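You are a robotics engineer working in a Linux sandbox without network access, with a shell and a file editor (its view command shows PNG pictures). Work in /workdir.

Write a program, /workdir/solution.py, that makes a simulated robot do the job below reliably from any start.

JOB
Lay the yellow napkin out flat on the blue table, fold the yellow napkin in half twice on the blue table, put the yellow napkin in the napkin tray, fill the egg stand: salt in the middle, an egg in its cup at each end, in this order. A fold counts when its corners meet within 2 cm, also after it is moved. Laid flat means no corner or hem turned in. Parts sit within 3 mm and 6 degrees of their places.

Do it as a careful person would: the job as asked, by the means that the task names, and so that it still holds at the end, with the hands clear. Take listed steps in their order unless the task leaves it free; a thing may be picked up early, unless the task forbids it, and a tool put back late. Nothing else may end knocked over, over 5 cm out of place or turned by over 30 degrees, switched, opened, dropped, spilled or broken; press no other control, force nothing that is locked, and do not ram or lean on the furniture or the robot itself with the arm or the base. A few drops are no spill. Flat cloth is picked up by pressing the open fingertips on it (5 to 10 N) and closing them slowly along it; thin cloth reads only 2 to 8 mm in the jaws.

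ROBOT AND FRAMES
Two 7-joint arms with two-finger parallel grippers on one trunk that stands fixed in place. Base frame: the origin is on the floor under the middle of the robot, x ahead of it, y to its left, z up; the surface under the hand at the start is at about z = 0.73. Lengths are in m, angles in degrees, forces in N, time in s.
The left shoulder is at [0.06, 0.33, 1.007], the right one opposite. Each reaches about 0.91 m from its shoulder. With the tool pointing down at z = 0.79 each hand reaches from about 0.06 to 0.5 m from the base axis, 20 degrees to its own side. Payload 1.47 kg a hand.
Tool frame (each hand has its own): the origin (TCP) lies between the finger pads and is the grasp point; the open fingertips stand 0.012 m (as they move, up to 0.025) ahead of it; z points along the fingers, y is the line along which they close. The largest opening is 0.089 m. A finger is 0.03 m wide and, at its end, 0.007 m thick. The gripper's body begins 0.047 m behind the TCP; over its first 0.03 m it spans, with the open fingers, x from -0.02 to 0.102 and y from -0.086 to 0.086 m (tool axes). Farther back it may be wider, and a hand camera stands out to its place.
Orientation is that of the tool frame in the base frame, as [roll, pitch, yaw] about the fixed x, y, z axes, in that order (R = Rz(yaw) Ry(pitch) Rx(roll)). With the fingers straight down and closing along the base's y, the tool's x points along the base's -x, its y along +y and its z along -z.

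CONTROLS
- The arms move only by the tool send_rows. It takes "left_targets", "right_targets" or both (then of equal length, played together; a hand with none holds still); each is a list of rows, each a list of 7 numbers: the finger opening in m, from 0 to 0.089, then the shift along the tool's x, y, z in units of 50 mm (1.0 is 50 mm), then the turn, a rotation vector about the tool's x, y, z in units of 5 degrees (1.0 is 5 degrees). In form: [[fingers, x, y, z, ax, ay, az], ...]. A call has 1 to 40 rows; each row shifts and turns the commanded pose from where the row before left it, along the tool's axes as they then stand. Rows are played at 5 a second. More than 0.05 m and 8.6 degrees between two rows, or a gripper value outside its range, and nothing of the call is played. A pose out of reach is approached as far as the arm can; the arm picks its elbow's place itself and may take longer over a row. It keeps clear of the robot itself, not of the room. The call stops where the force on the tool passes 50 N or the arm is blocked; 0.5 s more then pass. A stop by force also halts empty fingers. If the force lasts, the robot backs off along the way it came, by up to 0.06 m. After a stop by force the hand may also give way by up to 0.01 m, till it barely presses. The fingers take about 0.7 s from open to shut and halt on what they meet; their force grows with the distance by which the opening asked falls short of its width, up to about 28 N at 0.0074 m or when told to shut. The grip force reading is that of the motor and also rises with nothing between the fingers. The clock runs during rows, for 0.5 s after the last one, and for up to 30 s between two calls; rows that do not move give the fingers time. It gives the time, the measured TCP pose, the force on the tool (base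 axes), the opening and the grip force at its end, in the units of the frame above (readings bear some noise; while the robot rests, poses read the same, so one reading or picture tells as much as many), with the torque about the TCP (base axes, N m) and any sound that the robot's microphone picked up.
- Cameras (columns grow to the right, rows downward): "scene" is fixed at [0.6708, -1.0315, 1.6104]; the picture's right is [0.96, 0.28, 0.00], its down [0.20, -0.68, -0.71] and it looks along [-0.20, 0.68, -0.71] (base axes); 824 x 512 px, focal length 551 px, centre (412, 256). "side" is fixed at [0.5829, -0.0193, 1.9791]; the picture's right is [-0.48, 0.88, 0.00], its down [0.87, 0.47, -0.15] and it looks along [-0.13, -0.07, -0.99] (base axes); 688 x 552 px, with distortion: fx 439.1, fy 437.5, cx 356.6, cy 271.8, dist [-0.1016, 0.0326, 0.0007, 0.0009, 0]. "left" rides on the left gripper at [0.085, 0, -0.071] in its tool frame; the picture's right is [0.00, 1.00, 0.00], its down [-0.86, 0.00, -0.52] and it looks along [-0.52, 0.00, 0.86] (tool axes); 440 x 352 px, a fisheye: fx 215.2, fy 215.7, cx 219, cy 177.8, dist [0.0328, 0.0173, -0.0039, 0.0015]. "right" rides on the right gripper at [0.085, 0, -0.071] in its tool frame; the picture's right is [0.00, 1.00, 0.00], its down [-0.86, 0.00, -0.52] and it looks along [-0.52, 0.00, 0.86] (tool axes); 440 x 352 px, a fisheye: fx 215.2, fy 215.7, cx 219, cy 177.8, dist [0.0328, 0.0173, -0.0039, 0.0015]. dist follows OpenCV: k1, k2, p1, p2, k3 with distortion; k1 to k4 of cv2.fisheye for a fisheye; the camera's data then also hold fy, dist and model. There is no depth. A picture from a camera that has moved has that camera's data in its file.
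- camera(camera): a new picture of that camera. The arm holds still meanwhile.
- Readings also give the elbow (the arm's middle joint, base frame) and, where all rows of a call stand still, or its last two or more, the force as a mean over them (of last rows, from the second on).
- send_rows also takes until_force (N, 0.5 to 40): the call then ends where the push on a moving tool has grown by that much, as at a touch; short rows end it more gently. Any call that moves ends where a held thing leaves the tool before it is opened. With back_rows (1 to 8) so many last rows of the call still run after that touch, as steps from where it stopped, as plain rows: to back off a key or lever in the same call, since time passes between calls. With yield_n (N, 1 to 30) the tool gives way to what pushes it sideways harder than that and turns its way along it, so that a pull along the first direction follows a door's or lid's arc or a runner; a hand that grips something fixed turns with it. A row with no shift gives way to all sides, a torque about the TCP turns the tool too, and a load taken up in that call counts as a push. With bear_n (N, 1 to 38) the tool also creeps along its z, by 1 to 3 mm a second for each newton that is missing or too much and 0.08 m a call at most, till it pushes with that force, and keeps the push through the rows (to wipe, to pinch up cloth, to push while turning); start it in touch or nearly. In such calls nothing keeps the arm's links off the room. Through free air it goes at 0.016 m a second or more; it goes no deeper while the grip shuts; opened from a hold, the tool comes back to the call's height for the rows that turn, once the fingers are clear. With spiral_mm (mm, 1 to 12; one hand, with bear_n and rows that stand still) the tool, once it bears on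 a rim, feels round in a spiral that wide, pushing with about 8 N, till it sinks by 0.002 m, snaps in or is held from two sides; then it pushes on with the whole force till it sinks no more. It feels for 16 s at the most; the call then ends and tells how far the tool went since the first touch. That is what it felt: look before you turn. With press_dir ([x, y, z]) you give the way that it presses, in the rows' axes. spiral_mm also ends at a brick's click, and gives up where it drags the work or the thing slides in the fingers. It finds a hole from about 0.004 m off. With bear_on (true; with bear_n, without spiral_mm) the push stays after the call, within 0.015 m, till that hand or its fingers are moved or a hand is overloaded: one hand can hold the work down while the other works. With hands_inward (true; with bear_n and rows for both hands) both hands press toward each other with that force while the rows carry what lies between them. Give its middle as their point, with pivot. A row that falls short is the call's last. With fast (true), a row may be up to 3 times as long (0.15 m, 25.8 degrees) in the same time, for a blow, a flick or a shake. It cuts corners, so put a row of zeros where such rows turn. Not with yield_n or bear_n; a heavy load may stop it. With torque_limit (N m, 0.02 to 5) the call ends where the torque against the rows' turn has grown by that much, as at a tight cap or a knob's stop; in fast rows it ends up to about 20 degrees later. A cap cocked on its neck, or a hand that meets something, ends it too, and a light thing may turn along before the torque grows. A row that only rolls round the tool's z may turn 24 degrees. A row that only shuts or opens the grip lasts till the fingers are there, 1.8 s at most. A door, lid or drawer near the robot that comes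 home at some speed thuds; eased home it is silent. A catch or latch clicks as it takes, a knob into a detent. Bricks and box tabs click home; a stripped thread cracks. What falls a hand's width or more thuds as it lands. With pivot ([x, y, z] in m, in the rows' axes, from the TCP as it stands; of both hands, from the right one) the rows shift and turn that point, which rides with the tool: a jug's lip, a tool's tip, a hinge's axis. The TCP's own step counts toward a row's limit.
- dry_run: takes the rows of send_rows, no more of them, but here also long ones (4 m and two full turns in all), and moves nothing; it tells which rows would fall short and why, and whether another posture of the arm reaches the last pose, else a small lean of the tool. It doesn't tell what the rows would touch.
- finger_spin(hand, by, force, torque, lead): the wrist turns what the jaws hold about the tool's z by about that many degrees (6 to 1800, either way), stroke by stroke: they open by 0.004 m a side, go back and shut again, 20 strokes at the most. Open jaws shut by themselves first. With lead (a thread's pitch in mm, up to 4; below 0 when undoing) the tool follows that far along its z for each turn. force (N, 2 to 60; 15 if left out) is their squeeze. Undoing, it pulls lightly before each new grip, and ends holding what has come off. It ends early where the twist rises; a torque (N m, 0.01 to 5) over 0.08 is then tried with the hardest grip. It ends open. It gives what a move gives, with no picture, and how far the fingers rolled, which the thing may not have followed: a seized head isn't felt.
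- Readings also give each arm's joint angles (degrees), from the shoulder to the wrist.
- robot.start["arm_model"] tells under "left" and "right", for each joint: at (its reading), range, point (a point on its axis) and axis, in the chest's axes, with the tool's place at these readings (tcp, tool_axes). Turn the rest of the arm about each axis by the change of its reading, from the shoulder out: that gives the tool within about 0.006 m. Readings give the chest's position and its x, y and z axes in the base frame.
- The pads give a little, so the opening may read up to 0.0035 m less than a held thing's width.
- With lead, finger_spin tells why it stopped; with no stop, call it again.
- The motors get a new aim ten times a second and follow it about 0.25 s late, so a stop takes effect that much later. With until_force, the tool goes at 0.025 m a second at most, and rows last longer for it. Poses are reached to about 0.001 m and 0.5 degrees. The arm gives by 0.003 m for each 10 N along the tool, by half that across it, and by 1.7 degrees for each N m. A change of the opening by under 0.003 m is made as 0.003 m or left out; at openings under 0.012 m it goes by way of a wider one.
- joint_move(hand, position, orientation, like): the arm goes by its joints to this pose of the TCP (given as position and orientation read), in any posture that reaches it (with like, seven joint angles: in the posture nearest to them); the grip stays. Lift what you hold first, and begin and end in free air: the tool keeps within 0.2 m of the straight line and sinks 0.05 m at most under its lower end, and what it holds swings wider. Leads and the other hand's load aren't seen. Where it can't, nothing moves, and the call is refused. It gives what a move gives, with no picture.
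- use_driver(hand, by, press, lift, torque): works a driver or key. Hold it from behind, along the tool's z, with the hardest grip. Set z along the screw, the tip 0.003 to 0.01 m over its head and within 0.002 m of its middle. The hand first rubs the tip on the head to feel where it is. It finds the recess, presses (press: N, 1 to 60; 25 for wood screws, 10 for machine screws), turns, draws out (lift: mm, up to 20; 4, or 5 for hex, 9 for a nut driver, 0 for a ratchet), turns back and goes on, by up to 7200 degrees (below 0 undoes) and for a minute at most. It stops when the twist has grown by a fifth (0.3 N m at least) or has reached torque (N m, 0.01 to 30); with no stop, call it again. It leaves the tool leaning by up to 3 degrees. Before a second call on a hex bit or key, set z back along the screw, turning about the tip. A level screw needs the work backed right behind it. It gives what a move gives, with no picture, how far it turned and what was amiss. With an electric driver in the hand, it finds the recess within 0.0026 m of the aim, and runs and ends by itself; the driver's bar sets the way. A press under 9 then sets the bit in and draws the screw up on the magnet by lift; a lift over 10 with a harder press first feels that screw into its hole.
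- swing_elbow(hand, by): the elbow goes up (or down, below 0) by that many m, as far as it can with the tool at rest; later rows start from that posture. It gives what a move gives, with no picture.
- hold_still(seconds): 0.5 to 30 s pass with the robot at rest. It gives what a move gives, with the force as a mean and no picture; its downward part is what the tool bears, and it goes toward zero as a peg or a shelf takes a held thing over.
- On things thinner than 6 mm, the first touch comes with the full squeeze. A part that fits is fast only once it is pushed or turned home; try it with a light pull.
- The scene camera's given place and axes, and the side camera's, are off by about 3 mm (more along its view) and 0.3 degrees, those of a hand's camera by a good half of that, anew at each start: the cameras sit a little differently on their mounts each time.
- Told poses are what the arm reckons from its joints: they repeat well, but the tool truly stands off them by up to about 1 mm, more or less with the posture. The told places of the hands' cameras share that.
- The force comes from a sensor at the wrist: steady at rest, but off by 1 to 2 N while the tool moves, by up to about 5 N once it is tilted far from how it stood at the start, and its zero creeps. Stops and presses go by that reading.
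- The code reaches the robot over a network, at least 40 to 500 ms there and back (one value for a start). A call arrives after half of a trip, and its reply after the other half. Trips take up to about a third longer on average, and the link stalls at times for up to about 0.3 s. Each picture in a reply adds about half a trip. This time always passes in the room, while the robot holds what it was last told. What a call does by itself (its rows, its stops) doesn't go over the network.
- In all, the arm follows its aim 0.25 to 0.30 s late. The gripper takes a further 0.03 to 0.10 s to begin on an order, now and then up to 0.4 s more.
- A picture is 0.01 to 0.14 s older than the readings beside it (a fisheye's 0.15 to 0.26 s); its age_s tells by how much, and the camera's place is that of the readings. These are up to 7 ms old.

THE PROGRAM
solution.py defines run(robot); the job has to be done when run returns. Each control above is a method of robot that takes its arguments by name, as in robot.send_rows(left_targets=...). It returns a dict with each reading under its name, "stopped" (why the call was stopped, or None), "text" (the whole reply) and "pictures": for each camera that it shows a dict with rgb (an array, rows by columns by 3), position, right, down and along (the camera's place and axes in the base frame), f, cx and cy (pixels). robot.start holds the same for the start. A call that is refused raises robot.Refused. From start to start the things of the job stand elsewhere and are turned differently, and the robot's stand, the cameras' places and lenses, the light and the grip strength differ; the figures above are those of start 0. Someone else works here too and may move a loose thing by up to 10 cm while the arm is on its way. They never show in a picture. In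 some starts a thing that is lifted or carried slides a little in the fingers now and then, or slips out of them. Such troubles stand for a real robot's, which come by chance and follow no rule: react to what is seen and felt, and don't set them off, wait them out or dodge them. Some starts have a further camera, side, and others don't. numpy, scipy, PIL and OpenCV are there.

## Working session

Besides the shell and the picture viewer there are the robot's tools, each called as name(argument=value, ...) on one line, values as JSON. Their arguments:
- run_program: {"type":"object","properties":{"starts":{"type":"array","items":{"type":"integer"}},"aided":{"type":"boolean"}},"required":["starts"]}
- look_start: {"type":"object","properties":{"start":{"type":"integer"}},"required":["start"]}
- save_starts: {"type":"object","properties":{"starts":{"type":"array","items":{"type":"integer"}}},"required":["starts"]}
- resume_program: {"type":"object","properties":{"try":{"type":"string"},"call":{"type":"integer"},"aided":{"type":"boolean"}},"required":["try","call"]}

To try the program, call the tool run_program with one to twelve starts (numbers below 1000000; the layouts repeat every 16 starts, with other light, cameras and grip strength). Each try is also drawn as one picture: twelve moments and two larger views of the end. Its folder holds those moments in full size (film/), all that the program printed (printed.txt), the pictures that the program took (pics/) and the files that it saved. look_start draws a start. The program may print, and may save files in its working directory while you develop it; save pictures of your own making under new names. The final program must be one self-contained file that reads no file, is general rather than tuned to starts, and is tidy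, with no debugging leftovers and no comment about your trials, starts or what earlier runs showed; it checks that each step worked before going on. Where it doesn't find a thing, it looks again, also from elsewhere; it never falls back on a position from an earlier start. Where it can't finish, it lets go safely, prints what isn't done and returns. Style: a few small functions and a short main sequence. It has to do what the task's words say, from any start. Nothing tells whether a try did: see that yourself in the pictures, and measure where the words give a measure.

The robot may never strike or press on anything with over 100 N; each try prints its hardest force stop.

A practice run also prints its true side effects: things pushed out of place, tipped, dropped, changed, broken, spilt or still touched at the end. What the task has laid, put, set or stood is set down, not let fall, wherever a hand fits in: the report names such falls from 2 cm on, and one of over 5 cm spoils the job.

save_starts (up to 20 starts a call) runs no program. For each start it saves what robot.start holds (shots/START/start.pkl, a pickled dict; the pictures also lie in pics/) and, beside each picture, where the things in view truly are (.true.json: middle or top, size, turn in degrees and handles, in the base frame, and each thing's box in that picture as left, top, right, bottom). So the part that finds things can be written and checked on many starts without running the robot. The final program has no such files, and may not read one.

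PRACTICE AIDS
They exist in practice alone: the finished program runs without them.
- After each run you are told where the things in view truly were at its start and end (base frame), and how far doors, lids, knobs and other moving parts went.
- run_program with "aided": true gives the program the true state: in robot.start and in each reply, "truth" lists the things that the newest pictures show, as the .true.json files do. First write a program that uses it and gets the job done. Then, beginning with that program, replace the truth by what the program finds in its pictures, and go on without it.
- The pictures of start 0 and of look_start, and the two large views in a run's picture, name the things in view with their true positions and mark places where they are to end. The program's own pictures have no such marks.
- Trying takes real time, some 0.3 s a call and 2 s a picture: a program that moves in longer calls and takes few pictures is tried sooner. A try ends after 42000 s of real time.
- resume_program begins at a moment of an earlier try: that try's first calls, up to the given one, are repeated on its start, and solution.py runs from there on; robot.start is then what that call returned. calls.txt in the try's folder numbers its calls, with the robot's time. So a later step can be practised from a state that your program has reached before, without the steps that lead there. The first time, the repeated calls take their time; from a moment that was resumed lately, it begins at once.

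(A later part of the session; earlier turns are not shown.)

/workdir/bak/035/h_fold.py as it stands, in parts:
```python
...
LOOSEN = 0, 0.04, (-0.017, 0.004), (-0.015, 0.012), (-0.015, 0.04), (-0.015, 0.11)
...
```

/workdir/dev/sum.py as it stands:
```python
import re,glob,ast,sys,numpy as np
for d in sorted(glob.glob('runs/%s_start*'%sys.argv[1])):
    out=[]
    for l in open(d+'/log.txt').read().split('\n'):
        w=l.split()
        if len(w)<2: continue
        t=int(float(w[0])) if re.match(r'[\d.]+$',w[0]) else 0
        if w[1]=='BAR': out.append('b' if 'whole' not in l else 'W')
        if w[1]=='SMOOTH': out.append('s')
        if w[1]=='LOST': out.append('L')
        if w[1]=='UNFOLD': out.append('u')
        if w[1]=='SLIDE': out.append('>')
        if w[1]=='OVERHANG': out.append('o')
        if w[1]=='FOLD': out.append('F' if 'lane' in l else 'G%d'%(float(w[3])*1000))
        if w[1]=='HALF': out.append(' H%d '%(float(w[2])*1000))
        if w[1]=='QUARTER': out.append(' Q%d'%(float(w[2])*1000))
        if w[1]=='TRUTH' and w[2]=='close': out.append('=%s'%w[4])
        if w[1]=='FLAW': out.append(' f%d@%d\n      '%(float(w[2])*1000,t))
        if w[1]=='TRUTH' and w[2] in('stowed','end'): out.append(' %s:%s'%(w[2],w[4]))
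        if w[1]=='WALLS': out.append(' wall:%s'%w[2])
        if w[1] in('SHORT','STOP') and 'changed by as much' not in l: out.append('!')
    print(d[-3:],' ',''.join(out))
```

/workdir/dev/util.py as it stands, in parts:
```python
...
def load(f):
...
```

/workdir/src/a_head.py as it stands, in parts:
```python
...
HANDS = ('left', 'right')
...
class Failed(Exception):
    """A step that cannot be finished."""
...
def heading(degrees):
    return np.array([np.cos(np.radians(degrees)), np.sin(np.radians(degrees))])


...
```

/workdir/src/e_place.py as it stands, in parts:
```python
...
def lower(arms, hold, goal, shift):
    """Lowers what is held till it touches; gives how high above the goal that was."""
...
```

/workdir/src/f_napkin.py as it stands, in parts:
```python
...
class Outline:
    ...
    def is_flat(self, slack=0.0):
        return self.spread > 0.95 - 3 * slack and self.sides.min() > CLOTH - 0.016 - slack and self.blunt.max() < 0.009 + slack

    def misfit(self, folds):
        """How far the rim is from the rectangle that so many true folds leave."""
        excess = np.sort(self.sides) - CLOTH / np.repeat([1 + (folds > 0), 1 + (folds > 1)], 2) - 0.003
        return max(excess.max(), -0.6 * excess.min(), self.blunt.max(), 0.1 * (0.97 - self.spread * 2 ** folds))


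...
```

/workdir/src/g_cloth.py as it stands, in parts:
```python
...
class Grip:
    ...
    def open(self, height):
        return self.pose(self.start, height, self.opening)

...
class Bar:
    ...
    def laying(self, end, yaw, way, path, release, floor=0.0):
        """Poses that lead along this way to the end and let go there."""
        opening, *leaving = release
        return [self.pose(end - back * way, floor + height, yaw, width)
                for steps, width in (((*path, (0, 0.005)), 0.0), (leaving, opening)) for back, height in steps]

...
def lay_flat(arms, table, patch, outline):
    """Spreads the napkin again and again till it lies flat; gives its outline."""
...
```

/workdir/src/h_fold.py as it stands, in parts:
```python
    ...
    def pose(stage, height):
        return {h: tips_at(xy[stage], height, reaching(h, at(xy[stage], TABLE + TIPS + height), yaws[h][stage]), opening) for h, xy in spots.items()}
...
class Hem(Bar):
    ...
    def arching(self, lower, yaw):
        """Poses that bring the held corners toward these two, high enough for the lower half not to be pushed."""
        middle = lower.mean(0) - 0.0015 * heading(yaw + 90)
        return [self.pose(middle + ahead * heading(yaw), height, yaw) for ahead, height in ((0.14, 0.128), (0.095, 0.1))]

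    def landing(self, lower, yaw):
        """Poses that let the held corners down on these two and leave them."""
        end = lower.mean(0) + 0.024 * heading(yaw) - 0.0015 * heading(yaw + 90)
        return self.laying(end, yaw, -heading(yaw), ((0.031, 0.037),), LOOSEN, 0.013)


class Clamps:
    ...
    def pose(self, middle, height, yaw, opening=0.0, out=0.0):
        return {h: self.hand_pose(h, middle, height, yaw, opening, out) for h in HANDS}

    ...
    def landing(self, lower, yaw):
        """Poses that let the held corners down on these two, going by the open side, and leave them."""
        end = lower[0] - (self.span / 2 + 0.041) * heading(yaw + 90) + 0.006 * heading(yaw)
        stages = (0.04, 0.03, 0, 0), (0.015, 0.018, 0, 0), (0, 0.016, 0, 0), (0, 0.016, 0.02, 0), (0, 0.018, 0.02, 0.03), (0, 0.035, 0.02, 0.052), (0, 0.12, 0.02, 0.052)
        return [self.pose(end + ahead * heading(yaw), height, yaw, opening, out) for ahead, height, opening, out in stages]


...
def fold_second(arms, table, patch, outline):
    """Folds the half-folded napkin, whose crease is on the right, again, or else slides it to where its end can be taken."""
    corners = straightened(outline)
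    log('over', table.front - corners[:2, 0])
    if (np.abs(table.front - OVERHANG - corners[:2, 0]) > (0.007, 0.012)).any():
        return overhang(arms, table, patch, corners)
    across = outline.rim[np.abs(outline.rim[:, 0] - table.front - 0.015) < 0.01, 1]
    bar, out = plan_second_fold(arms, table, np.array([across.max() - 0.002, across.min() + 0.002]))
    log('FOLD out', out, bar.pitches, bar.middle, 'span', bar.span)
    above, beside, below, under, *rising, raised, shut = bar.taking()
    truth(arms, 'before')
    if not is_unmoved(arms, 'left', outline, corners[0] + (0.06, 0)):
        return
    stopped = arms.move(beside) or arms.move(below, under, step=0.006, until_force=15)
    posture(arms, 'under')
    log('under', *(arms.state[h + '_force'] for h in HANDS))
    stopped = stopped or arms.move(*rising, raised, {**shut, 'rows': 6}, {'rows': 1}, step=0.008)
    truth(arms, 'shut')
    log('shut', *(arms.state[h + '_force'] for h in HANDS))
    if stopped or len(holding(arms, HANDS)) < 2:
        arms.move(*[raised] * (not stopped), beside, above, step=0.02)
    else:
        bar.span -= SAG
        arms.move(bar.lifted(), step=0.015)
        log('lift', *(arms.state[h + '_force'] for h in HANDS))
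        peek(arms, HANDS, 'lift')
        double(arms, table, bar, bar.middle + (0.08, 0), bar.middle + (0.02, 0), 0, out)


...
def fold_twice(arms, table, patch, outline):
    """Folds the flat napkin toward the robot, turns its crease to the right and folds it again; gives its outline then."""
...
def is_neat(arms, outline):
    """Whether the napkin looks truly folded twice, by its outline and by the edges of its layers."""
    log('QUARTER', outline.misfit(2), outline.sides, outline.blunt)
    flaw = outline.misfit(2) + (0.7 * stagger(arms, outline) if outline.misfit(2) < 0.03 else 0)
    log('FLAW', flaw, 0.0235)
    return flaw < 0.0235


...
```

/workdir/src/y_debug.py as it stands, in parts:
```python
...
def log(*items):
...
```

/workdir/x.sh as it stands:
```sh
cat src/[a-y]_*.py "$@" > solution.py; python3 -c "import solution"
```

```bash
cd /workdir && cat src/g_cloth.py
```

```text
# ---------------------------------------------------------------- handling cloth

HELD = 0.0011           # the jaws read more than this with cloth between them
MARGIN = 0.008          # from the cloth's edge to the finger that starts outside it
HEM_BITE = 0.026
# Ways to let go: the opening, then the hand's distances from the end and its heights as it leaves.
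STROKE = 0.03, (-0.013, 0.003), (-0.05, 0.003), (-0.05, 0.04), (-0.05, 0.11)
LOOSEN = 0.045, (-0.019, 0.004), (-0.019, 0.012), (-0.019, 0.04), (-0.019, 0.11)
LEANS = Rotation.from_euler('YX', sorted(itertools.product(range(-25, 46, 5), (0, -4, 4, -8, 8)),
                                         key=lambda lean: abs(lean[0]) + 4 * abs(lean[1])), degrees=True).as_matrix()


def tips_at(xy, height, axes, opening):
    """The pose that puts the fingertips over this place, with the hand's lowest point so high above the table."""
    p = at(xy, 0) - TIPS * axes[:, 2]
    return p + UP * (TABLE + height - hand_points(p, axes, opening)[:, 2].min()), axes, opening


class Grip:
    """A pinch across the cloth's edge: one finger starts just outside it, the other stands a bite inside."""

    def __init__(self, hand, site, yaw, bite):
        self.hand, self.site, self.yaw, self.bite = hand, site, yaw, bite
        self.opening, self.start, self.xy = bite + MARGIN, site.xy + site.inward * (bite - MARGIN) / 2, site.xy + site.inward * bite
        self.beyond, choices = self.xy + 0.3 * self.opening * site.inward, down(yaw) @ LEANS
        reached = np.all([in_reach(hand, at(xy, TABLE) - TIPS * choices[..., 2], choices) for xy in (self.start, self.beyond)], 0)
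        self.axes, self.reached = choices[reached.argmax()], reached.any()

    def pose(self, xy, height, opening):
        """The hand over this place; of leaning fingers, the low corners count."""
        return tips_at(xy - self.axes[:2, 0] * np.clip(-0.03 * self.axes[2, 0], -0.01, 0.01), height, self.axes, opening)

    def open(self, height):
        return self.pose(self.start, height, self.opening)

    def shut(self, height):
        return self.pose(self.xy, height, 0.0)

    def lifted(self):
        return self.pose(self.beyond, 0.025, 0.0)

    def cost(self, table):
        outer = self.site.xy - MARGIN * self.site.inward
        room = table.leeway(np.r_[hand_points(*self.open(0)), np.linspace(at(outer, TABLE), at(self.xy, TABLE), 8)])
        if not self.reached or room < 0.002 or outer[0] < table.front + 0.006:
            return np.inf
        return 4 * abs(self.axes[2, 1]) + 0.6 * abs(self.axes[2, 0]) + 60 * max(0, 0.009 - room)


def grips_at(table, hand, site, bite):
    """The ways in which this hand can pinch at a site, each with its cost."""
    yaws = SIDE[hand] * ((SIDE[hand] * (bearing(site.inward) + 90) + 5) % 180 - 5 + np.array([0, 180]))
    grips = [Grip(hand, site, yaw, bite) for yaw in yaws if abs(yaw) < 335 and wrist_allows(hand, site.xy, yaw)]
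    return [(cost, grip) for cost, grip in ((grip.cost(table), grip) for grip in grips) if cost < np.inf]


class Bar:
    """One or two grips that move as a whole; facing along its yaw, the left hand is on the left."""

    def __init__(self, grips, yaw=None):
        self.grips, self.hands = grips, [g.hand for g in grips]
        self.middle, self.span = np.mean([g.xy for g in grips], 0), np.linalg.norm(grips[0].xy - grips[-1].xy)
        self.yaw = (bearing(grips[0].xy - grips[1].xy) + 90) % 360 - 180 if yaw is None else yaw

    def each(self, pose):
        return {g.hand: pose(g) for g in self.grips}

    def pose(self, middle, height, yaw, opening=0.0):
        """The hands with the bar's middle over this place."""
        def pose(g):
            xy = middle + turn(UP, yaw - self.yaw)[:2, :2] @ unit(g.xy - self.middle) * self.span / 2
            return tips_at(xy, height, reaching(g.hand, at(xy, TABLE + TIPS + height), g.yaw + yaw - self.yaw), opening)
        return self.each(pose)

    def is_roomy(self):
        """Whether the two hands and the cameras that lie between them keep apart."""
        cameras = sum(max(0, SIDE[g.hand] * heading(g.yaw - self.yaw)[1]) for g in self.grips)
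        return abs(self.yaw) < 115 and self.span > 0.12 + max(0.05 * cameras, 0.03 * cameras + 0.085 * ramp(abs(self.yaw), 40, 80))

    def can_turn(self, yaw, xy):
        return all(-8 < SIDE[g.hand] * (g.yaw + yaw - self.yaw) < 335 and wrist_allows(g.hand, xy, g.yaw + yaw - self.yaw) for g in self.grips)

    def laying(self, end, yaw, way, path, release, floor=0.0):
        """Poses that lead along this way to the end and let go there."""
        opening, *leaving = release
        return [self.pose(end - back * way, floor + height, yaw, width)
                for steps, width in (((*path, (0, 0.005)), 0.0), (leaving, opening)) for back, height in steps]

    def can(self, arms, table, legs):
        """Whether the hands reach the cloth and then these poses, clear of each other and of the things."""
        above, on = (self.each(lambda g: g.open(height)) for height in (0.12, 0))
        return all(is_clear(table, leg) for leg in (on, *legs)) and arms.can(above, on, self.each(Grip.lifted), *legs[:-3])


def is_clear(table, poses):
    """Whether hands in these poses are clear of the things and of each other."""
    bodies = [hand_points(*pose) for pose in poses.values()]
    return table.leeway(np.concatenate(bodies)) > 0.002 and (len(bodies) == 1 or spatial.distance.cdist(*bodies).min() > 0.012)


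def holding(arms, hands):
    return [h for h in hands if arms.width(h) > HELD]


def let_go(arms, hands):
    arms.move({'rows': 2, **{h: (None, None, 0.035) for h in hands}}, {'step': 0.02, **{h: (arms.position(h) + UP * 0.04,) for h in hands}},
              {h: (at(arms.position(h), max(CLEAR, arms.position(h)[2] + 0.04)),) for h in hands})


def withdraw(arms, table):
    """Sets down on the table whatever the hands still hold, and raises them."""
    held = [h for h in HANDS if arms.width(h) - arms.grip[h] > HELD]
    if held:
        inward = max(0, *(table.front + 0.2 - arms.position(h)[0] for h in held)) * (arms.width(held[0]) < 0.02)
        arms.move({h: (arms.position(h) + (inward, 0, 0.02),) for h in held}, step=0.02)
        arms.move({h: (at(arms.position(h), TABLE + TIPS + 0.01),) for h in held}, step=0.005, until_force=3)
        arms.move({'rows': 4, **{h: (None, None, arms.width(h) + 0.015) for h in held}})
    arms.move({h: (at(arms.position(h), max(arms.position(h)[2], 0.95)),) for h in HANDS}, step=0.02)


def approach(arms, patch, bar):
    """Brings the bar's hands over their sites, and the other hand out of the way. Gives whether they got there."""
    make_room(arms, patch, bar)
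    return not arms.travel(bar.each(lambda g: g.open(0.12)))


def make_room(arms, patch, bar):
    for hand in set(HANDS) - set(bar.hands):
        arms.travel({hand: (at(arms.position(hand), max(arms.position(hand)[2] + 0.03, CLEAR)), None, OPEN)}, {hand: aside(hand, patch.centre)})


def bear_down(arms, poses, force):
    """Lowers the hands to poses on the table and presses; False, with the hands raised, if they meet something on the way."""
    def lifted(height):
        return {h: (p + UP * height, *rest) for h, (p, *rest) in poses.items()}
    if not arms.move(lifted(0.03)):
        arms.move(lifted(0.004), step=0.005, until_force=8)
    if max(np.linalg.norm(arms.position(h) - pose[0]) for h, pose in poses.items()) > 0.013:
        log('BLOCKED', [arms.position(h) - pose[0] for h, pose in poses.items()])
        arms.move(lifted(0.12))
        return False
    arms.move({'rows': 5, **{h: () for h in poses}}, bear_n=force)
    return True


def pinch(arms, bar, force=10):
    """Presses on the cloth, gathers it between the fingers and lifts it a little. Gives the grips that failed, and then lets go."""
    if not bear_down(arms, bar.each(lambda g: g.open(0)), force):
        return bar.grips
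    closing = bar.each(lambda g: (arms.position(g.hand) + at(g.xy - g.start, 0), None, 0.0))
    arms.move({'rows': round(bar.grips[0].opening / 0.005), **closing}, bear_n=force)
    widths = np.array([arms.width(h) for h in bar.hands])
    arms.move(bar.each(lambda g: g.lifted()[:1]), step=0.012)
    log('pinch', [(g.hand[0], np.round(g.xy, 3).tolist(), round(g.yaw), np.round(g.axes[2, :2], 2).tolist()) for g in bar.grips], widths, np.array([arms.width(h) for h in bar.hands]))
    failed = [g for g in bar.grips if not HELD < arms.width(g.hand) < 0.02]
    if failed:
        arms.move(bar.each(lambda g: g.shut(0.012)[:2]), step=0.015)
        arms.move({**bar.each(lambda g: g.open(0.012)), 'rows': 4}, {**bar.each(lambda g: g.open(0.04)), 'step': 0.02}, bar.each(lambda g: g.open(0.12)))
    return failed


def lifting(bar, over, goal, yaw, hang):
    """Poses that raise the napkin over this place and take it, turning, to the goal."""
    stages = (0.7 * bar.middle + 0.3 * over, 0.4, 0), (0.3 * bar.middle + 0.4 * over + 0.3 * goal, 0.8, 0.25), ((over + goal) / 2, 1, 0.6), (goal, 1, 1)
    return [bar.pose(xy, share * (hang + 0.01), bar.yaw + part * (yaw - bar.yaw)) for xy, share, part in stages]


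def stretch(arms, bar, middle, height, yaw, span):
    """Draws the hands apart to this span, or till the cloth between them is taut."""
    if span > bar.span + 0.006:
        bar.span = span
        arms.move(bar.pose(middle, height, yaw), step=0.005, until_force=2)
        tips = [arms.position(h) + TIPS * arms.axes(h)[:, 2] for h in HANDS]
        bar.span = min(span, np.linalg.norm(tips[0] - tips[1]) - 0.005 * bool(arms.state['stopped']))
    log('stretched', bar.span, [arms.width(h) for h in HANDS])


def is_down(arms, poses):
    return all(arms.position(h)[2] < p[2] + 0.03 and np.linalg.norm(arms.position(h) - p) < 0.08 for h, (p, _, _) in poses.items())


def lay(arms, legs):
    """Follows these poses down to the table, lets go there and leaves."""
    *path, end, opened, stroked, raised, clear = legs
    arms.move(*path, {**end, 'step': 0.015}, {'rows': 1}, step=0.035)
    if not is_down(arms, end):
        for hand in end:
            arms.swing_elbow(hand, 0.3)
        arms.move(end, {'rows': 1}, step=0.02)
    if not is_down(arms, end):
        raise Failed('the arms cannot lay the napkin down')
    log('tips', np.array([arms.position(h) + TIPS * arms.axes(h)[:, 2] for h in end]), [arms.width(h) for h in end])
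    log('forces', *(arms.state[h + '_force'] for h in end), *(arms.state[h + '_torque'] for h in end), *(arms.position(h) - end[h][0] for h in end))
    arms.move({**opened, 'rows': 2}, {'rows': 1})
    log('opened', *(arms.position(h) - opened[h][0] for h in end), *(arms.state[h + '_force'] for h in end))
    arms.move({**stroked, 'step': 0.01}, {**raised, 'step': 0.02}, clear)


# ---------------------------------------------------------------- laying the napkin out

def farthest(patch, bar):
    """How far beyond the patch's centre the bar's hands reach the table with some bend left in the arms."""
    aside_by = max(0.33 - SIDE[h] * patch.centre[1] - bar.span / 2 for h in bar.hands)
    return min(0.76, 0.06 + np.sqrt(0.78 ** 2 - aside_by ** 2)) - patch.centre[0]


def spreading(table, patch, bar, whole, toward):
    """How far the napkin hangs from this bar, where the bar starts to lay it in the patch, and its poses from there.

    It is laid toward the robot, or else away from it, so that its free end is drawn over the table's front edge.
    """
    hang = np.hypot(CLOTH, 0 if whole else CLOTH - 2 * INSET - bar.span) - bar.grips[0].bite
    side = sum(SIDE[g.hand] * g.site.corner for g in bar.grips) * max(0, 0.12 - bar.span / 2) * (bar.span > 0)
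    if toward:
        way, end = -patch.away, patch.point(0.025 - CLOTH / 2, 0)
        path = (hang + 0.04, hang + 0.01), (hang - 0.04, hang - 0.04), (0.04, 0.03)
    else:
        way, end = patch.away, patch.point(min(hang + 0.01 - CLOTH / 2, farthest(patch, bar)), side)
        back = min(hang + 0.08, end[0] - table.front + 0.04)
        path = (back, hang + 0.01), (back - 0.02, hang - 0.08), (0.04, 0.03)
    trails_inward = cloth_ahead(bar) * (way @ patch.away) < 0
    return hang, end - path[0][0] * way, bar.laying(end, patch.yaw, way, path, LOOSEN if trails_inward else STROKE)


def cloth_ahead(bar):
    """1 if the cloth lies ahead of the bar's grips, -1 if it lies behind them."""
    return np.mean([g.site.inward for g in bar.grips], 0) @ heading(bar.yaw)


def bars(table, patch, outline, avoid, chance):
    """Ways to take hold of the napkin: (how much it promises to open it, the bar, whether that holds a whole hem)."""
    sites, bite = outline.sites(), 0.04 if outline.spread < 0.35 else 0.032 if outline.spread < 0.75 else HEM_BITE
    luck = [chance() - 1.5 * sum(np.linalg.norm(s.xy - xy) < 0.02 for xy in avoid)
            - 0.4 * ramp((s.xy - patch.centre) @ patch.away, 0.06, 0.14) * (1 - s.corner) for s in sites]
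    options = {h: [grips_at(table, h, site, bite) for site in sites] for h in HANDS}
    for i, j in itertools.combinations(range(len(sites)), 2):
        if 0.12 < np.linalg.norm(sites[i].xy - sites[j].xy) < 0.35:
            worth, whole = outline.worth(sites[i], sites[j])
            for left, right in ((i, j), (j, i)):
                for (cost, a), (more, b) in itertools.product(options['left'][left], options['right'][right]):
                    bar = Bar([a, b])
                    if bar.is_roomy() and bar.can_turn(patch.yaw, patch.centre):
                        yield worth + luck[i] + luck[j] - cost - more - abs(bar.yaw) / 200 - 0.2 * whole * cloth_ahead(bar), bar, whole
    for hand, (i, site) in itertools.product(HANDS, enumerate(sites)):
        for cost, grip in options[hand][i]:
            yield 0.8 * site.corner + 0.3 * site.tip + luck[i] - cost - 0.5, Bar([grip], patch.yaw), False


def choose_bar(arms, table, patch, outline, choices, may_come_back):
    """The best of these bars that the arms can work, whether it holds a whole hem, and whether to lay toward the robot."""
    budget = {1: 8, 2: 24}
    for merit, bar, whole in sorted(choices, key=lambda choice: -choice[0] - 4 * farthest(patch, choice[1])):
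        toward = may_come_back and whole and cloth_ahead(bar) > 0.5
        if budget[len(bar.grips)] and is_clear(table, bar.each(lambda g: g.open(0))):
            budget[len(bar.grips)] -= 1
            hang, start, legs = spreading(table, patch, bar, whole, toward)
            if bar.can(arms, table, lifting(bar, outline.middle, start, patch.yaw, hang) + legs):
                log('BAR', merit, 'whole' if whole else '', 'toward' if toward else '', round(bar.yaw), bar.span, [round(float(g.site.corner), 2) for g in bar.grips], 'facing', cloth_ahead(bar), budget)
                mark(outline, bar)
                return bar, whole, toward
    raise Failed('there is no room to take hold of the napkin')


def spread(arms, table, patch, outline, bar, whole=False, toward=False, force=10):
    """Lifts the napkin, draws it taut and lays it down. Gives the grips that failed to take hold."""
    failed = pinch(arms, bar, force) if approach(arms, patch, bar) else bar.grips
    if failed:
        return failed
    hang, start, _ = spreading(table, patch, bar, whole, toward)
    arms.move(*lifting(bar, outline.middle, start, patch.yaw, hang), step=0.04)
    if len(holding(arms, bar.hands)) == 2:
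        stretch(arms, bar, start, hang + 0.01, patch.yaw, CLOTH - 2 * INSET if whole else min(bar.span + 0.2, CLOTH - 0.012))
    lay_down(arms, table, patch, bar, whole, toward)
    return []


def lay_down(arms, table, patch, bar, whole, toward):
    """Lays the napkin in the patch with those of the bar's hands that still hold it."""
    held = [g for g in bar.grips if g.hand in holding(arms, bar.hands)]
    if not held:
        return let_go(arms, bar.hands)
    if len(held) < len(bar.grips):
        log('LOST ONE')
        bar, whole, toward = Bar(held, bar.yaw), False, False
        make_room(arms, patch, bar)
    lay(arms, spreading(table, patch, bar, whole, toward)[2])


def smooth(arms, table, patch, outline, corner):
    """Strokes a turned-in corner outward with one finger while the other holds the cloth."""
    site = Site(0, corner, unit(outline.middle - corner), 1.0, 1.0)
    for cost, grip in sorted((pair for h in HANDS for pair in grips_at(table, h, site, 0.06)), key=lambda pair: pair[0]):
        shut, opened, above = ({grip.hand: pose} for pose in (grip.shut(0), grip.open(0), grip.shut(0.12)))
        make_room(arms, patch, Bar([grip], patch.yaw))
        if is_clear(table, shut) and arms.can(above, shut, opened):
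            truth(arms, 'rough')
            if not arms.travel(above) and bear_down(arms, shut, 4):
                arms.move({grip.hand: (arms.position(grip.hand) + at(grip.start - grip.xy, 0), None, grip.opening), 'rows': 9}, bear_n=4)
                arms.move({grip.hand: grip.open(0.03), 'step': 0.015}, {grip.hand: grip.open(0.12)})
            truth(arms, 'smooth')
            return


def lay_flat(arms, table, patch, outline):
    """Spreads the napkin again and again till it lies flat; gives its outline."""
    avoid, toward, rng = [], False, np.random.default_rng(0)
    for attempt in range(10):
        for index in range(4):
            corner = outline.facing(-patch.away)[index]
            if outline.is_flat(0.02) and outline.spread > 0.96 and np.linalg.norm(outline.nearest(corner) - corner) > 0.007:
                log('SMOOTH', index, outline.corners, outline.blunt)
                smooth(arms, table, patch, outline, corner)
                outline = view_napkin(arms, table, patch.centre)
        if outline.is_flat(0.002 * max(1, attempt - 2)):
            return outline
        choices = bars(table, patch, outline, avoid, lambda: rng.uniform(0, 0.2))
        bar, whole, toward = choose_bar(arms, table, patch, outline, choices, not toward)
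        failed = spread(arms, table, patch, outline, bar, whole, toward)
        avoid, toward = (avoid + [g.site.xy for g in failed], False) if failed else ([], toward)
        outline = view_napkin(arms, table, patch.centre)
    raise Failed('the napkin does not lie flat')
```

```bash
cd /workdir && cat > /tmp/mc.py <<'E'
import numpy as np
A=np.load('v/f2f.npy'); F=A[(A[:,-1]==0)|(A[:,-2]<30)]
print(len(F))
P=F[:,12:24].reshape(-1,4,3)
def score(dx,dy,nr=0):
    Q=P.copy(); Q[:,2:,0]+=dx; Q[:,2:,1]+=dy; Q[:,2,1]+=nr
    D=np.linalg.norm(Q[:,:,None]-Q[:,None],axis=-1).max((1,2))
    return (1/(1+np.exp((D-20)/2))).mean()
for nr in (0,3):
  print('nr',nr)
  for dx in (0,2,4,6):
    print(dx,[round(score(dx,dy,nr),2) for dy in (-2,0,2,4,6)])
E
python3 /tmp/mc.py; python3 dev/sum.py 061 | cut -c1-250
```

```text
23
nr 0
0 [np.float64(0.51), np.float64(0.53), np.float64(0.54), np.float64(0.52), np.float64(0.5)]
2 [np.float64(0.54), np.float64(0.55), np.float64(0.56), np.float64(0.55), np.float64(0.52)]
4 [np.float64(0.55), np.float64(0.56), np.float64(0.57), np.float64(0.56), np.float64(0.53)]
6 [np.float64(0.55), np.float64(0.57), np.float64(0.57), np.float64(0.56), np.float64(0.53)]
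nr 3
0 [np.float64(0.55), np.float64(0.56), np.float64(0.56), np.float64(0.54), np.float64(0.52)]
2 [np.float64(0.57), np.float64(0.59), np.float64(0.59), np.float64(0.57), np.float64(0.54)]
4 [np.float64(0.59), np.float64(0.6), np.float64(0.61), np.float64(0.59), np.float64(0.55)]
6 [np.float64(0.58), np.float64(0.6), np.float64(0.6), np.float64(0.58), np.float64(0.54)]
193   bbWsF H6 >oG80 Q8=13 f15@311
       end:13
194   bbWs>F H9 >oG80 Q11=21 f17@347
       end:21
195   bb!Ws>F H12 >oG80 Q26=63 f37@328
       end:63
197   !bWF H6 >oG80 Q10=21 f16@345
       end:21
198   bbbsssbs>F H13 >oG80 Q11=22 f22@408
       end:22
200   bbssWsF H9 >oG80 Q17=26 f33@373
       end:26
201   bbWs>F H9 >oG80 Q8=12 f16@319
       end:12
202   bbWbWss>F H8 >oG80 Q7=14 f11@351
       end:14
203   bubbWbWW end:418
204   bbWF H9 >oG80 Q32 f32@262
       end:193
206   bbWF H11 >oG80 Q5=15 f7@281
       end:15
207   bWssF H5 >oG80 Q7=20 f14@340
       end:20
```

```bash
cd /workdir && cat src/z_main.py src/a_head.py && cat src/y_debug.py | cut -c1-200
```

```text
# ---------------------------------------------------------------- the job

def do_napkin(arms, table):
    patch = choose_patch(table)
    log('PATCH', patch.centre, patch.yaw, 'front', table.front, 'tray', table.one('tray').xy, table.one('tray').yaw)
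    clear_patch(arms, table, patch)
    calibrate_right(arms, view_napkin(arms, table, patch.centre).middle)
    table.survey(arms, {'right': ['tray']})
    stow(arms, table, patch, fold_napkin(arms, table, patch))


def run(robot):
    arms = Arms(robot)
    ARMS.append(arms)  # debug
    try:
        table = Table(arms)
        calibrate(arms, table)
    except (Failed, robot.Refused) as error:
        print(f'Nothing is done: {error}')
        return
    for name, step in (('napkin', do_napkin), ('egg stand', fill_stand)):
        try:
            step(arms, table)
        except (Failed, robot.Refused) as error:
            print(f'The {name} is not done: {error}')
        except Exception:  # debug
            import traceback  # debug
            log(*traceback.format_exc().split('\n')[-6:])
        truth(arms, 'end')
        withdraw(arms, table)
"""Lays out, folds and stows the napkin, then fills the egg stand."""
import collections
import contextlib
import itertools

import cv2
import numpy as np
from scipy import ndimage, optimize, spatial, stats
from scipy.spatial.transform import Rotation

HANDS = ('left', 'right')
SIDE = {'left': 1, 'right': -1}
TABLE = 0.73
OPEN = 0.089
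TIPS = 0.026            # from the TCP to the tips of nearly shut fingers
CLOTH = 0.33            # the napkin's side
UP = np.array([0.0, 0.0, 1.0])


class Failed(Exception):
    """A step that cannot be finished."""


def unit(v):
    return np.asarray(v, float) / max(np.linalg.norm(v), 1e-9)


def heading(degrees):
    return np.array([np.cos(np.radians(degrees)), np.sin(np.radians(degrees))])


def bearing(v):
    return np.degrees(np.arctan2(v[1], v[0]))


def wrapped(degrees):
    return (degrees + 180) % 360 - 180


def at(xy, z):
    return np.array([xy[0], xy[1], z])


def best(choices):
    """The (merit, choice) pair with the most merit."""
    return max(choices, key=lambda pair: pair[0])


def turn(axis, degrees):
    return Rotation.from_rotvec(unit(axis) * np.radians(degrees)).as_matrix()


# ---- debugging
ARMS = []
NOTES = [0]
RNG = []
LAST = []
LAST_TEXT = []


def log(*items):
    def short(v):
        if isinstance(v, (float, np.floating)):
            return f'{v:.3f}'
        if isinstance(v, np.ndarray):
            return str(np.round(v, 4).tolist())
        if isinstance(v, dict) and 'own_corners' in v:
            return f"own={v['own_corners']} top={v['top_z']} open={v['lies_open']}"
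        return v.split('; the commanded')[0][:200] if isinstance(v, str) else str(v)
    with open('log.txt', 'a') as f:
        f.write(f"{ARMS[0].state['time']:6.1f} " + ' '.join(short(v) for v in items) + '\n')


def napkin(arms, fresh=False):
    if fresh:
        arms.state.update(arms.robot.camera(camera='scene'))
    t = arms.state.get('truth') or []
    found = [o for o in (t['things'] if isinstance(t, dict) else t) if o['name'] == 'yellow napkin']
    return found[0] if found else None


SCENES = [(.67, -1.03), (.76, -1.04), (.48, .76), (.62, .54), (.76, .59), (.15, -.87), (.75, -.92), (.71, .47), (.5, 1.14), (.01, .42), (.7, .74), (.63, 1.24), (.72, -.97), (.72, -.93), (.61, .96), (.


def layout():
    return int(np.linalg.norm(np.array(SCENES) - ARMS[0].robot.start['pictures']['scene']['position'][:2], axis=1).argmin())


def note_close(arms, view, edges):
    NOTES[0] += 1
    im = np.ascontiguousarray(cv2.remap(view.pic['rgb'], view.uv, None, cv2.INTER_CUBIC)[..., ::-1])
    marked = im.copy()
    marked[edges] = (255, 0, 0)
    c = truth(arms, 'close')
    for q in [] if c is None else c:
        q = (view.lens + (q - view.lens) * (view.z - view.lens[2]) / (q[2] - view.lens[2]))[:2]
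        cv2.circle(marked, tuple(int(round(x)) for x in (q - view.origin)[::-1] / view.cell), 2, (0, 255, 0), -1)
    im = cv2.resize(np.hstack([im[::-1, ::-1], marked[::-1, ::-1]]), None, fx=1.5, fy=1.5, interpolation=cv2.INTER_CUBIC)
    cv2.putText(im, '' if c is None else str(round(1000 * spatial.distance.pdist(c).max())), (5, 320), 0, 1, (0, 0, 0), 2)
    cv2.imwrite(f'close_{NOTES[0]:02d}.png', im)


def posture(arms, tag):
    log('POSTURE', tag, *(np.round(arms.state[h + '_joint angles']).astype(int) for h in HANDS), *(np.round(arms.state[h + '_elbow'], 2) for h in HANDS))


def truth(arms, tag):
    n = napkin(arms, True)
    if n:
        c = np.array(n['own_corners'])
        log('TRUTH', tag, 'apart', round(1000 * spatial.distance.pdist(c).max()), n)
        return c


def in_tray(arms, yaw, seen=None):
    n = napkin(arms, True)
    t = arms.state.get('truth') or []
    t = [o for o in (t['things'] if isinstance(t, dict) else t) if o['name'] in ('tray', 'napkin tray')]
    if n and t:
        c, xy, a = np.array(n['own_corners']), np.array(t[0].get('centre', t[0].get('top')))[:2], t[0].get('turn', t[0].get('yaw', 0))
        d = yaw + 45 - (yaw - a) % 90
        q = np.c_[(c[:, :2] - xy) @ heading(d + np.array([-45, 45])) + 0.1165, c[:, 2] - 0.736]
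        log('WALLS', round(1000 * spatial.distance.pdist(c).max()), np.round(q * 1000).astype(int).tolist(), 'top', n['top_z'], 'tray', xy, a, None if seen is None else (seen.xy - xy) * 1000)


def shot(arms, hand, tag):
    NOTES[0] += 1
    im = cv2.resize(arms.picture(hand)['rgb'][20:290, 70:370, ::-1], None, fx=2, fy=2, interpolation=cv2.INTER_CUBIC)
    cv2.imwrite(f'shot_{NOTES[0]:02d}_{tag}.png', im)


def mark(o, bar):
    name, im, px = LAST
    for g in bar.grips:
        cv2.arrowedLine(im, px(g.start - g.site.inward * g.opening / 2), px(g.start + g.site.inward * g.opening / 2), (0, 0, 255) if g.hand == 'right' else (255, 0, 0), 3, tipLength=.3)
    cv2.imwrite(name, im)


def peek(arms, hands, tag):
    NOTES[0] += 1
    crops = [arms.picture(h)['rgb'][140:290, 145:295, ::-1] for h in hands]
    im = cv2.resize(np.hstack(crops + [np.zeros_like(crops[0])] * (2 - len(crops))), None, fx=2, fy=2, interpolation=cv2.INTER_CUBIC)
    cv2.putText(im, f"{arms.state['time']:.0f} {tag} {[round(arms.width(h) * 1000, 1) for h in hands]}", (5, 290), 0, .8, (0, 255, 0), 2)
    cv2.imwrite(f'peek_{NOTES[0]:02d}_{tag}.png', im)


def note(arms, o):
    pic = o.view.pic
    view = Overhead(pic, o.view.xy.mean((0, 1)), 0.26)
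    im = np.ascontiguousarray(cv2.remap(pic['rgb'], view.uv, None, cv2.INTER_CUBIC)[::-1, ::-1, ::-1])
    px = lambda p: tuple(int(round(x)) for x in (np.array(im.shape[1::-1]) - 1 - (np.asarray(p[:2]) - view.origin)[::-1] / view.cell))
    for i in o.tips:
        if o.corner(i) > 0:
            cv2.putText(im, f'{o.corner(i):.1f}', px(o.rim[i]), 0, .7, (255, 255, 255), 2)
    n = napkin(arms, True)
    for p in n['own_corners'] if n else []:
        cv2.drawMarker(im, px(p), (0, 255, 0), 0, 12, 2)
    cv2.putText(im, f"t={arms.state['time']:.0f} a={o.spread:.2f}", (5, 510), 0, 1, (0, 0, 0), 2)
    NOTES[0] += 1
    cv2.imwrite(f'nap_{NOTES[0]:02d}.png', im)
    LAST[:] = f'nap_{NOTES[0]:02d}.png', im, px
    log('view', NOTES[0], o.spread, np.round(o.sides, 3), np.round(o.blunt * 1000), n)
    log('quad', o.corners)
    log('joints', *(np.round(arms.state[h + '_joint angles']).astype(int) for h in HANDS))


def note_things(arms, view, found, merit):
    pic = [p for p in arms.state['pictures'].values()][-1]
    im = np.ascontiguousarray(cv2.remap(pic['rgb'], view.uv, None, cv2.INTER_CUBIC)[..., ::-1])
    names = {'cup': 'egg cup', 'egg': 'boiled egg', 'salt': 'salt shaker', 'holder': 'pulp egg holder', 'stand': 'egg stand', 'tray': 'tray'}
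    NOTES[0] += 1
    for t in found:
        cv2.polylines(im, [np.round((view.silhouette(t.body()) - view.origin) / view.cell * 8).astype(np.int32)[:, ::-1]], True, (0, 0, 255), 1, cv2.LINE_AA, 3)
        T = arms.state.get('truth') or []
        T = [o.get('centre', o.get('top')) for o in (T['things'] if isinstance(T, dict) else T) if o['name'] == names[t.kind]]
        error = min((t.xy - c[:2] for c in T), key=np.linalg.norm) * 1000 if T else None
        log('seen', NOTES[0], t.kind, t.xy, t.foot, 'lying' if t.lying else '', round(t.yaw), merit, 'err', None if error is None else np.round(error, 1))
    cv2.imwrite(f'thing_{NOTES[0]:02d}.png', im[::-1, ::-1])


def seated(arms):
    T = arms.state.get('truth') or []
    T = T['things'] if isinstance(T, dict) else T
    stand = [o['centre'] for o in T if o['name'] == 'egg stand']
    if not stand:
        return 'no stand in truth'
    rel = lambda o: np.round((np.array(o['centre']) - stand[0]) * 1000).astype(int).tolist()[:2]
    return ' '.join(f"{o['name'].split()[-1]}{rel(o)}z{o['foot_top_z'][0]}t{o['tilt']}".replace(' ', '') for o in T
                    if o['name'] in ('egg cup', 'boiled egg', 'salt shaker') and abs(rel(o)[0]) < 40)
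```

```bash
cd /workdir && cat > dev/f2t.py <<'E'
import sys,re,ast,glob,numpy as np
def own(l): return np.array(ast.literal_eval(re.search(r'own=(\[\[.*?\]\])',l).group(1)))*1000
for d in sorted(sum([glob.glob('runs/%s_start*'%a) for a in sys.argv[1:]],[])):
    L=open(d+'/log.txt').read().split('\n')
    fs=[i for i,l in enumerate(L) if 'FOLD out' in l and 'lane' in l]
    for n,(f,g) in enumerate(zip(fs,fs[1:]+[len(L)])):
        al=lambda key:[i for i in range(f,g) if key in L[i]]
        if len(al('TRUTH released'))!=2: continue
        R=own(L[al('TRUTH released')[-1]]); D=np.linalg.norm(R[:,None]-R,axis=-1).max()
        def T(key):
            ls=[i for i in range(f,g) if L[i][7:].startswith(key)]
            v=re.findall(r'\[([^\]]*)\]',L[ls[-1]]); a,b=(np.array(eval('['+x+']')) for x in v[:2])
            return (b[1]-a[1])/2
        m=re.search(r"span (\S+)",L[al('FOLD out')[-1]]).group(1)
        print(d[5:8],d.split('start')[1],n,'span',m,' '.join('%s %5.1f'%(k,T(k)) for k in ('under','shut','lift','hung','forces','opened') if k!='opened'),'D %3.0f'%D, re.search(r"\{.*\}",L[al('FOLD out')[-1]]).group(0).replace("'left'",'').replace("'right'",''), L[al('FOLD out')[-1]].split()[3])
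E
python3 dev/f2t.py 058 061
```

```text
058 144 0 span 0.081 under  -0.1 shut   4.7 lift   4.9 hung   3.1 forces   0.6 D   9 {: 48, : 55} 0.080
058 144 1 span 0.088 under  -0.3 shut   5.2 lift   5.3 hung   2.5 forces   0.0 D  27 {: 48, : 55} 0.080
058 145 0 span 0.080 under  -0.2 shut   4.5 lift   2.8 hung  -0.3 forces   0.9 D  15 {: 48, : 55} 0.080
058 145 1 span 0.080 under  -0.1 shut   4.7 lift   4.9 hung   0.3 forces   0.4 D  20 {: 48, : 55} 0.080
058 145 2 span 0.085 under  -0.5 shut   5.3 lift   3.9 hung   2.8 forces   0.1 D  33 {: 48, : 55} 0.080
058 147 0 span 0.084 under   0.2 shut   0.0 lift  -0.1 hung  -0.2 forces   5.5 D 286 {: 48, : 55} 0.080
058 147 1 span 0.091 under  -0.2 shut   6.2 lift   5.8 hung   2.5 forces  -0.2 D  22 {: 48, : 55} 0.080
058 148 0 span 0.088 under   0.2 shut   6.5 lift   6.2 hung   3.5 forces  -0.2 D  12 {: 48, : 55} 0.080
058 149 0 span 0.086 under   0.2 shut   6.2 lift   7.0 hung   2.6 forces  -0.1 D  14 {: 48, : 55} 0.080
058 151 0 span 0.085 under   0.3 shut   5.1 lift   4.0 hung   2.4 forces  -0.1 D  20 {: 48, : 55} 0.080
058 152 1 span 0.099 under  -0.9 shut   1.2 lift  -0.8 hung  -0.9 forces  -0.2 D  49 {: 48, : 55} 0.080
058 152 2 span 0.086 under  -0.9 shut   4.7 lift   4.6 hung   2.2 forces  -0.1 D  23 {: 48, : 62} 0.080
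058 152 3 span 0.079 under  -0.8 shut   6.5 lift   6.7 hung   5.7 forces   5.1 D  36 {: 48, : 55} 0.080
058 154 0 span 0.088 under   0.3 shut   7.2 lift   8.1 hung   4.2 forces   0.1 D  40 {: 48, : 55} 0.080
058 154 1 span 0.080 under  -0.1 shut   0.9 lift   0.2 hung   0.1 forces   0.8 D 107 {: 48, : 55} 0.080
058 154 2 span 0.084 under  -0.1 shut   4.2 lift   3.2 hung   2.8 forces   0.7 D  34 {: 48, : 55} 0.080
058 155 0 span 0.078 under  -0.6 shut   4.6 lift   4.0 hung  -0.2 forces   0.0 D  12 {: 48, : 55} 0.080
058 155 1 span 0.075 under  -0.6 shut   2.7 lift   2.0 hung  -0.0 forces   0.0 D  37 {: 48, : 55} 0.080
058 155 2 span 0.088 under  -0.6 shut   2.9 lift   0.8 hung  -0.7 forces   0.2 D  35 {: 48, : 55} 0.080
058 155 3 span 0.089 under  -0.4 shut   5.9 lift   4.9 hung   3.3 forces   0.2 D  18 {: 48, : 55} 0.080
058 156 0 span 0.086 under   0.1 shut   4.8 lift   3.6 hung   2.6 forces   0.2 D  33 {: 48, : 55} 0.080
058 156 1 span 0.078 under   0.1 shut   4.6 lift   3.5 hung   0.7 forces   0.2 D  45 {: 48, : 55} 0.080
058 156 2 span 0.084 under  -0.1 shut   3.8 lift   3.3 hung   1.9 forces  -0.1 D  11 {: 48, : 55} 0.080
058 157 0 span 0.074 under   0.0 shut   5.2 lift   5.1 hung   3.2 forces   0.9 D  16 {: 48, : 55} 0.080
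058 157 1 span 0.082 under  -0.3 shut   1.5 lift  -0.3 hung   1.6 forces   0.2 D  33 {: 48, : 55} 0.080
058 159 0 span 0.080 under  -0.9 shut   4.2 lift   3.5 hung  -0.8 forces  -0.2 D  23 {: 48, : 55} 0.080
058 159 3 span 0.094 under  -0.9 shut   4.5 lift   5.2 hung   1.6 forces   1.6 D  39 {: 48, : 55} 0.080
061 193 0 span 0.083 under  -0.5 shut   3.1 lift   1.4 hung   0.9 forces   0.3 D  13 {: 48, : 55} 0.080
061 194 0 span 0.079 under   0.2 shut   4.8 lift   3.8 hung   3.8 forces   3.4 D  21 {: 48, : 55} 0.080
061 195 0 span 0.088 under  -0.2 shut   7.5 lift   9.3 hung   5.7 forces   7.7 D  63 {: 48, : 55} 0.080
061 197 0 span 0.085 under   0.3 shut   6.8 lift   7.3 hung   5.2 forces   5.9 D  21 {: 48, : 55} 0.080
061 198 0 span 0.086 under   0.1 shut   5.2 lift   4.0 hung   0.5 forces   1.5 D  22 {: 48, : 55} 0.080
061 200 0 span 0.085 under  -0.2 shut   3.7 lift   2.6 hung  -0.3 forces  -0.1 D  26 {: 48, : 55} 0.080
061 201 0 span 0.084 under   0.0 shut   3.3 lift   1.2 hung   0.2 forces   0.2 D  12 {: 48, : 55} 0.080
061 202 0 span 0.080 under  -0.1 shut   4.8 lift   2.2 hung   0.0 forces   0.4 D  14 {: 48, : 55} 0.080
061 204 0 span 0.086 under  -1.3 shut   3.8 lift   3.2 hung   1.0 forces   0.5 D 193 {: 48, : 55} 0.080
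061 206 0 span 0.083 under  -0.1 shut   2.7 lift   0.0 hung  -0.1 forces  -0.1 D  15 {: 48, : 55} 0.080
061 207 0 span 0.088 under   0.9 shut   5.9 lift   6.0 hung   4.2 forces   4.9 D  20 {: 48, : 55} 0.080
```

```bash
cd /workdir && python3 - <<'E'
import re
p='src/h_fold.py'; s=open(p).read()
def rep(a,b):
    global s
    assert s.count(a)==1,(a,s.count(a)); s=s.replace(a,b)
rep("""        middle = lower.mean(0) - 0.0015 * heading(yaw + 90)
        return [self.pose(middle + ahead * heading(yaw), height, yaw) for ahead, height in ((0.14, 0.128), (0.095, 0.1))]""",
"""        return [self.pose(lower.mean(0) + ahead * heading(yaw), height, yaw) for ahead, height in ((0.14, 0.128), (0.095, 0.1))]""")
rep("""        end = lower.mean(0) + 0.024 * heading(yaw) - 0.0015 * heading(yaw + 90)
        return self.laying(end, yaw, -heading(yaw), ((0.031, 0.037),), LOOSEN, 0.013)""",
"""        return self.laying(lower.mean(0) + 0.0225 * heading(yaw), yaw - 0.6, -heading(yaw), ((0.031, 0.037),), LOOSEN, 0.013)""")
rep("(self.span / 2 + 0.041) * heading(yaw + 90) + 0.006 * heading(yaw)","(self.span / 2 + 0.04) * heading(yaw + 90) + 0.01 * heading(yaw)")
rep("""        log('lift', *(arms.state[h + '_force'] for h in HANDS))
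""","""        log('lift', *(arms.state[h + '_force'] for h in HANDS))
        pull = (arms.state['right_force'][1] - arms.state['left_force'][1]) / 2
        bar.span -= 0.001 * np.clip(pull - 2, 0, 8)
""")
open(p,'w').write(s)
E
cat > exp/e62.py <<'E'


def fold_napkin(arms, table, patch):
    global view_napkin
    plain = view_napkin

    def capped(arms, *a):
        outline = plain(arms, *a)
        if arms.state['time'] > 450 or arms.state['time'] > 320 and min(outline.misfit(1), outline.misfit(2)) > 0.05 and not outline.is_flat(0.02):
            raise Failed('late')
        return outline
    view_napkin = capped
    try:
        outline = fold_twice(arms, table, patch, lay_flat(arms, table, patch, view_napkin(arms, table, patch.centre)))
    finally:
        view_napkin = plain
    is_neat(arms, outline)
    if outline.misfit(2) > 0.035:
        raise Failed('the napkin is not folded')
    return outline
E
sh x.sh exp/e62.py src/z_main.py && REDO=1 EARS=1 W=150 G='Failed|File|Error|not done' timeout 500 python3 dev/t_flow.py 1 12 2>&1 | tail -20; cat dev/t_flow.py | head -120
```

```text
== layout 1 3.5 s
== layout 12 3.7 s
"""napkin flow offline on painted rectangles, for layouts given as args"""
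import sys,os,time,glob,traceback
sys.path[:0]=['/workdir','/workdir/dev']
os.makedirs('/tmp/fk',exist_ok=True); os.chdir('/tmp/fk')
import numpy as np,cv2
from fake import Fake
from util import load
from synth import paint
import solution as S, t_room
S.peek=S.shot=S.truth=S.mark=S.note=S.note_close=lambda *a:0
S.calibrate=S.clear_patch=S.fill_stand=lambda *a:0
over=S.overhang; f1,f2=S.fold_first,S.fold_second
lay,slide,tow,nudge,doubling,nc,spread=S.lay,S.slide,S.tow,S.nudge,S.doubling,S.near_corners,S.spread
if os.environ.get('REDO'):
    ft=S.fold_twice
    def once(*a):
        o=ft(*a)
        if not N.get('redone'): N['redone']=1; o.blunt[0]=.026
        return o
    S.fold_twice=once
if os.environ.get('EARS'):
    lf=S.lay_flat
    def ears(arms,table,patch,o):
        o=lf(arms,table,patch,o)
        for c in o.corners: S.smooth(arms,table,patch,o,c); S.log('SMOOTHED',c,[arms.position(h) for h in S.HANDS])
        return o
    S.lay_flat=ears
if os.environ.get('CURL'):
    cu=S.curl
    S.curl=lambda *a:(S.log('CURL real',cu(*a)),.01)[1]
for i in map(int,sys.argv[1:]):
    os.system('rm -f /tmp/fk/*'); S.ARMS.clear()
    robot=Fake(i,[]); tab=t_room.table(i); patch=S.choose_patch(tab)
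    tab.things=[t for t in tab.things if t.kind in S.BLOCKS or S.gap(patch.corners,t.xy)>.06]; tab.survey=lambda *a:0
    N=dict(c=patch.centre.copy(),size=[.31,.33],yaw=patch.yaw,mode='')
    def picture(self,hand):
        base=dict(robot.start['pictures'][hand]); A=self.axes(hand)
        base.update(position=self.position(hand)+A@[.085,0,-.071],right=A@[0,1,0],down=A@[-.856,0,-.517],along=A@[-.517,0,.856],rgb=np.full((352,440,3),(125,160,195),np.uint8))
        base['hue']=S.table_hue(base); p=paint(base,N['c'],N['size'],N['yaw']); self.state['pictures']={hand:p}; return p
    S.Arms.picture=picture
    def mylay(arms,legs):
        lay(arms,legs)
        if N['mode']=='': N.update(size=[.33,.33],c=patch.centre.copy(),yaw=patch.yaw)
        if N['mode']=='stow': N.update(c=tab.one('tray').xy+(.03,0),yaw=tab.one('tray').yaw+8)
    def myslide(arms,table,o,way,centre,spins):
        s=slide(arms,table,o,way,centre,spins); N.update(c=centre.copy(),yaw=N['yaw']+s)
        N['c'][0]+=max(0,table.front+.02-S.box(N['c'],N['size'],N['yaw'])[:,0].min()); return s
    def mynudge(arms,table,o,yaw,goal,spin,*a):
        ok=nudge(arms,table,o,yaw,goal,spin,*a)
        if ok: N.update(c=goal.copy(),yaw=N['yaw']+spin)
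        return ok
    def mydoubling(bar,edge,yaw,out):
        end,legs=doubling(bar,edge,yaw,out); N['next']=dict(c=end+.0825*S.heading(yaw),size=[.165,.33 if bar.span>.2 else .165],yaw=yaw); return end,legs
    def mync(arms,t,e,w,x):
        if arms.width('left')<.01: N.update(N['next'])
        return nc(arms,t,e,w,x)
    S.fold_first=lambda *a:(N.update(mode='fold'),f1(*a))[1]
    S.fold_second=lambda *a:(N.update(mode='fold'),f2(*a))[1]
    def myover(arms,table,p,o):
        over(arms,table,p,o); e,_=S.choose_lane(table,p,.3,[0]); N.update(c=e+(.165-S.OVERHANG+.001,0),yaw=-90)
    S.overhang=myover; S.front_edge=lambda v,r:r
    S.tow=lambda *a:(N.update(mode='stow'),tow(*a))[1]
    S.spread=lambda *a,**k:(N.update(mode=''),spread(*a,**k))[1]
    S.lay,S.slide,S.nudge,S.doubling,S.near_corners=mylay,myslide,mynudge,mydoubling,mync
    T=S.Table; S.Table=lambda arms:tab
    t=time.time(); S.run(robot); S.Table=T
    print('== layout',i,round(time.time()-t,1),'s',flush=True)
    os.system("grep -E '%s' log.txt | cut -c1-%d"%(os.environ.get('G','BAR|FOLD|OVERH|Failed|SLIDE|STOW|File|HALF|QUARTER|TRAY|NUDGE|LINE|BLOCKED'),int(os.environ.get('W',200))))
```

```bash
cd /workdir && mkdir -p bak/062 && cp src/*.py bak/062/
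```

```text
(no output)
```

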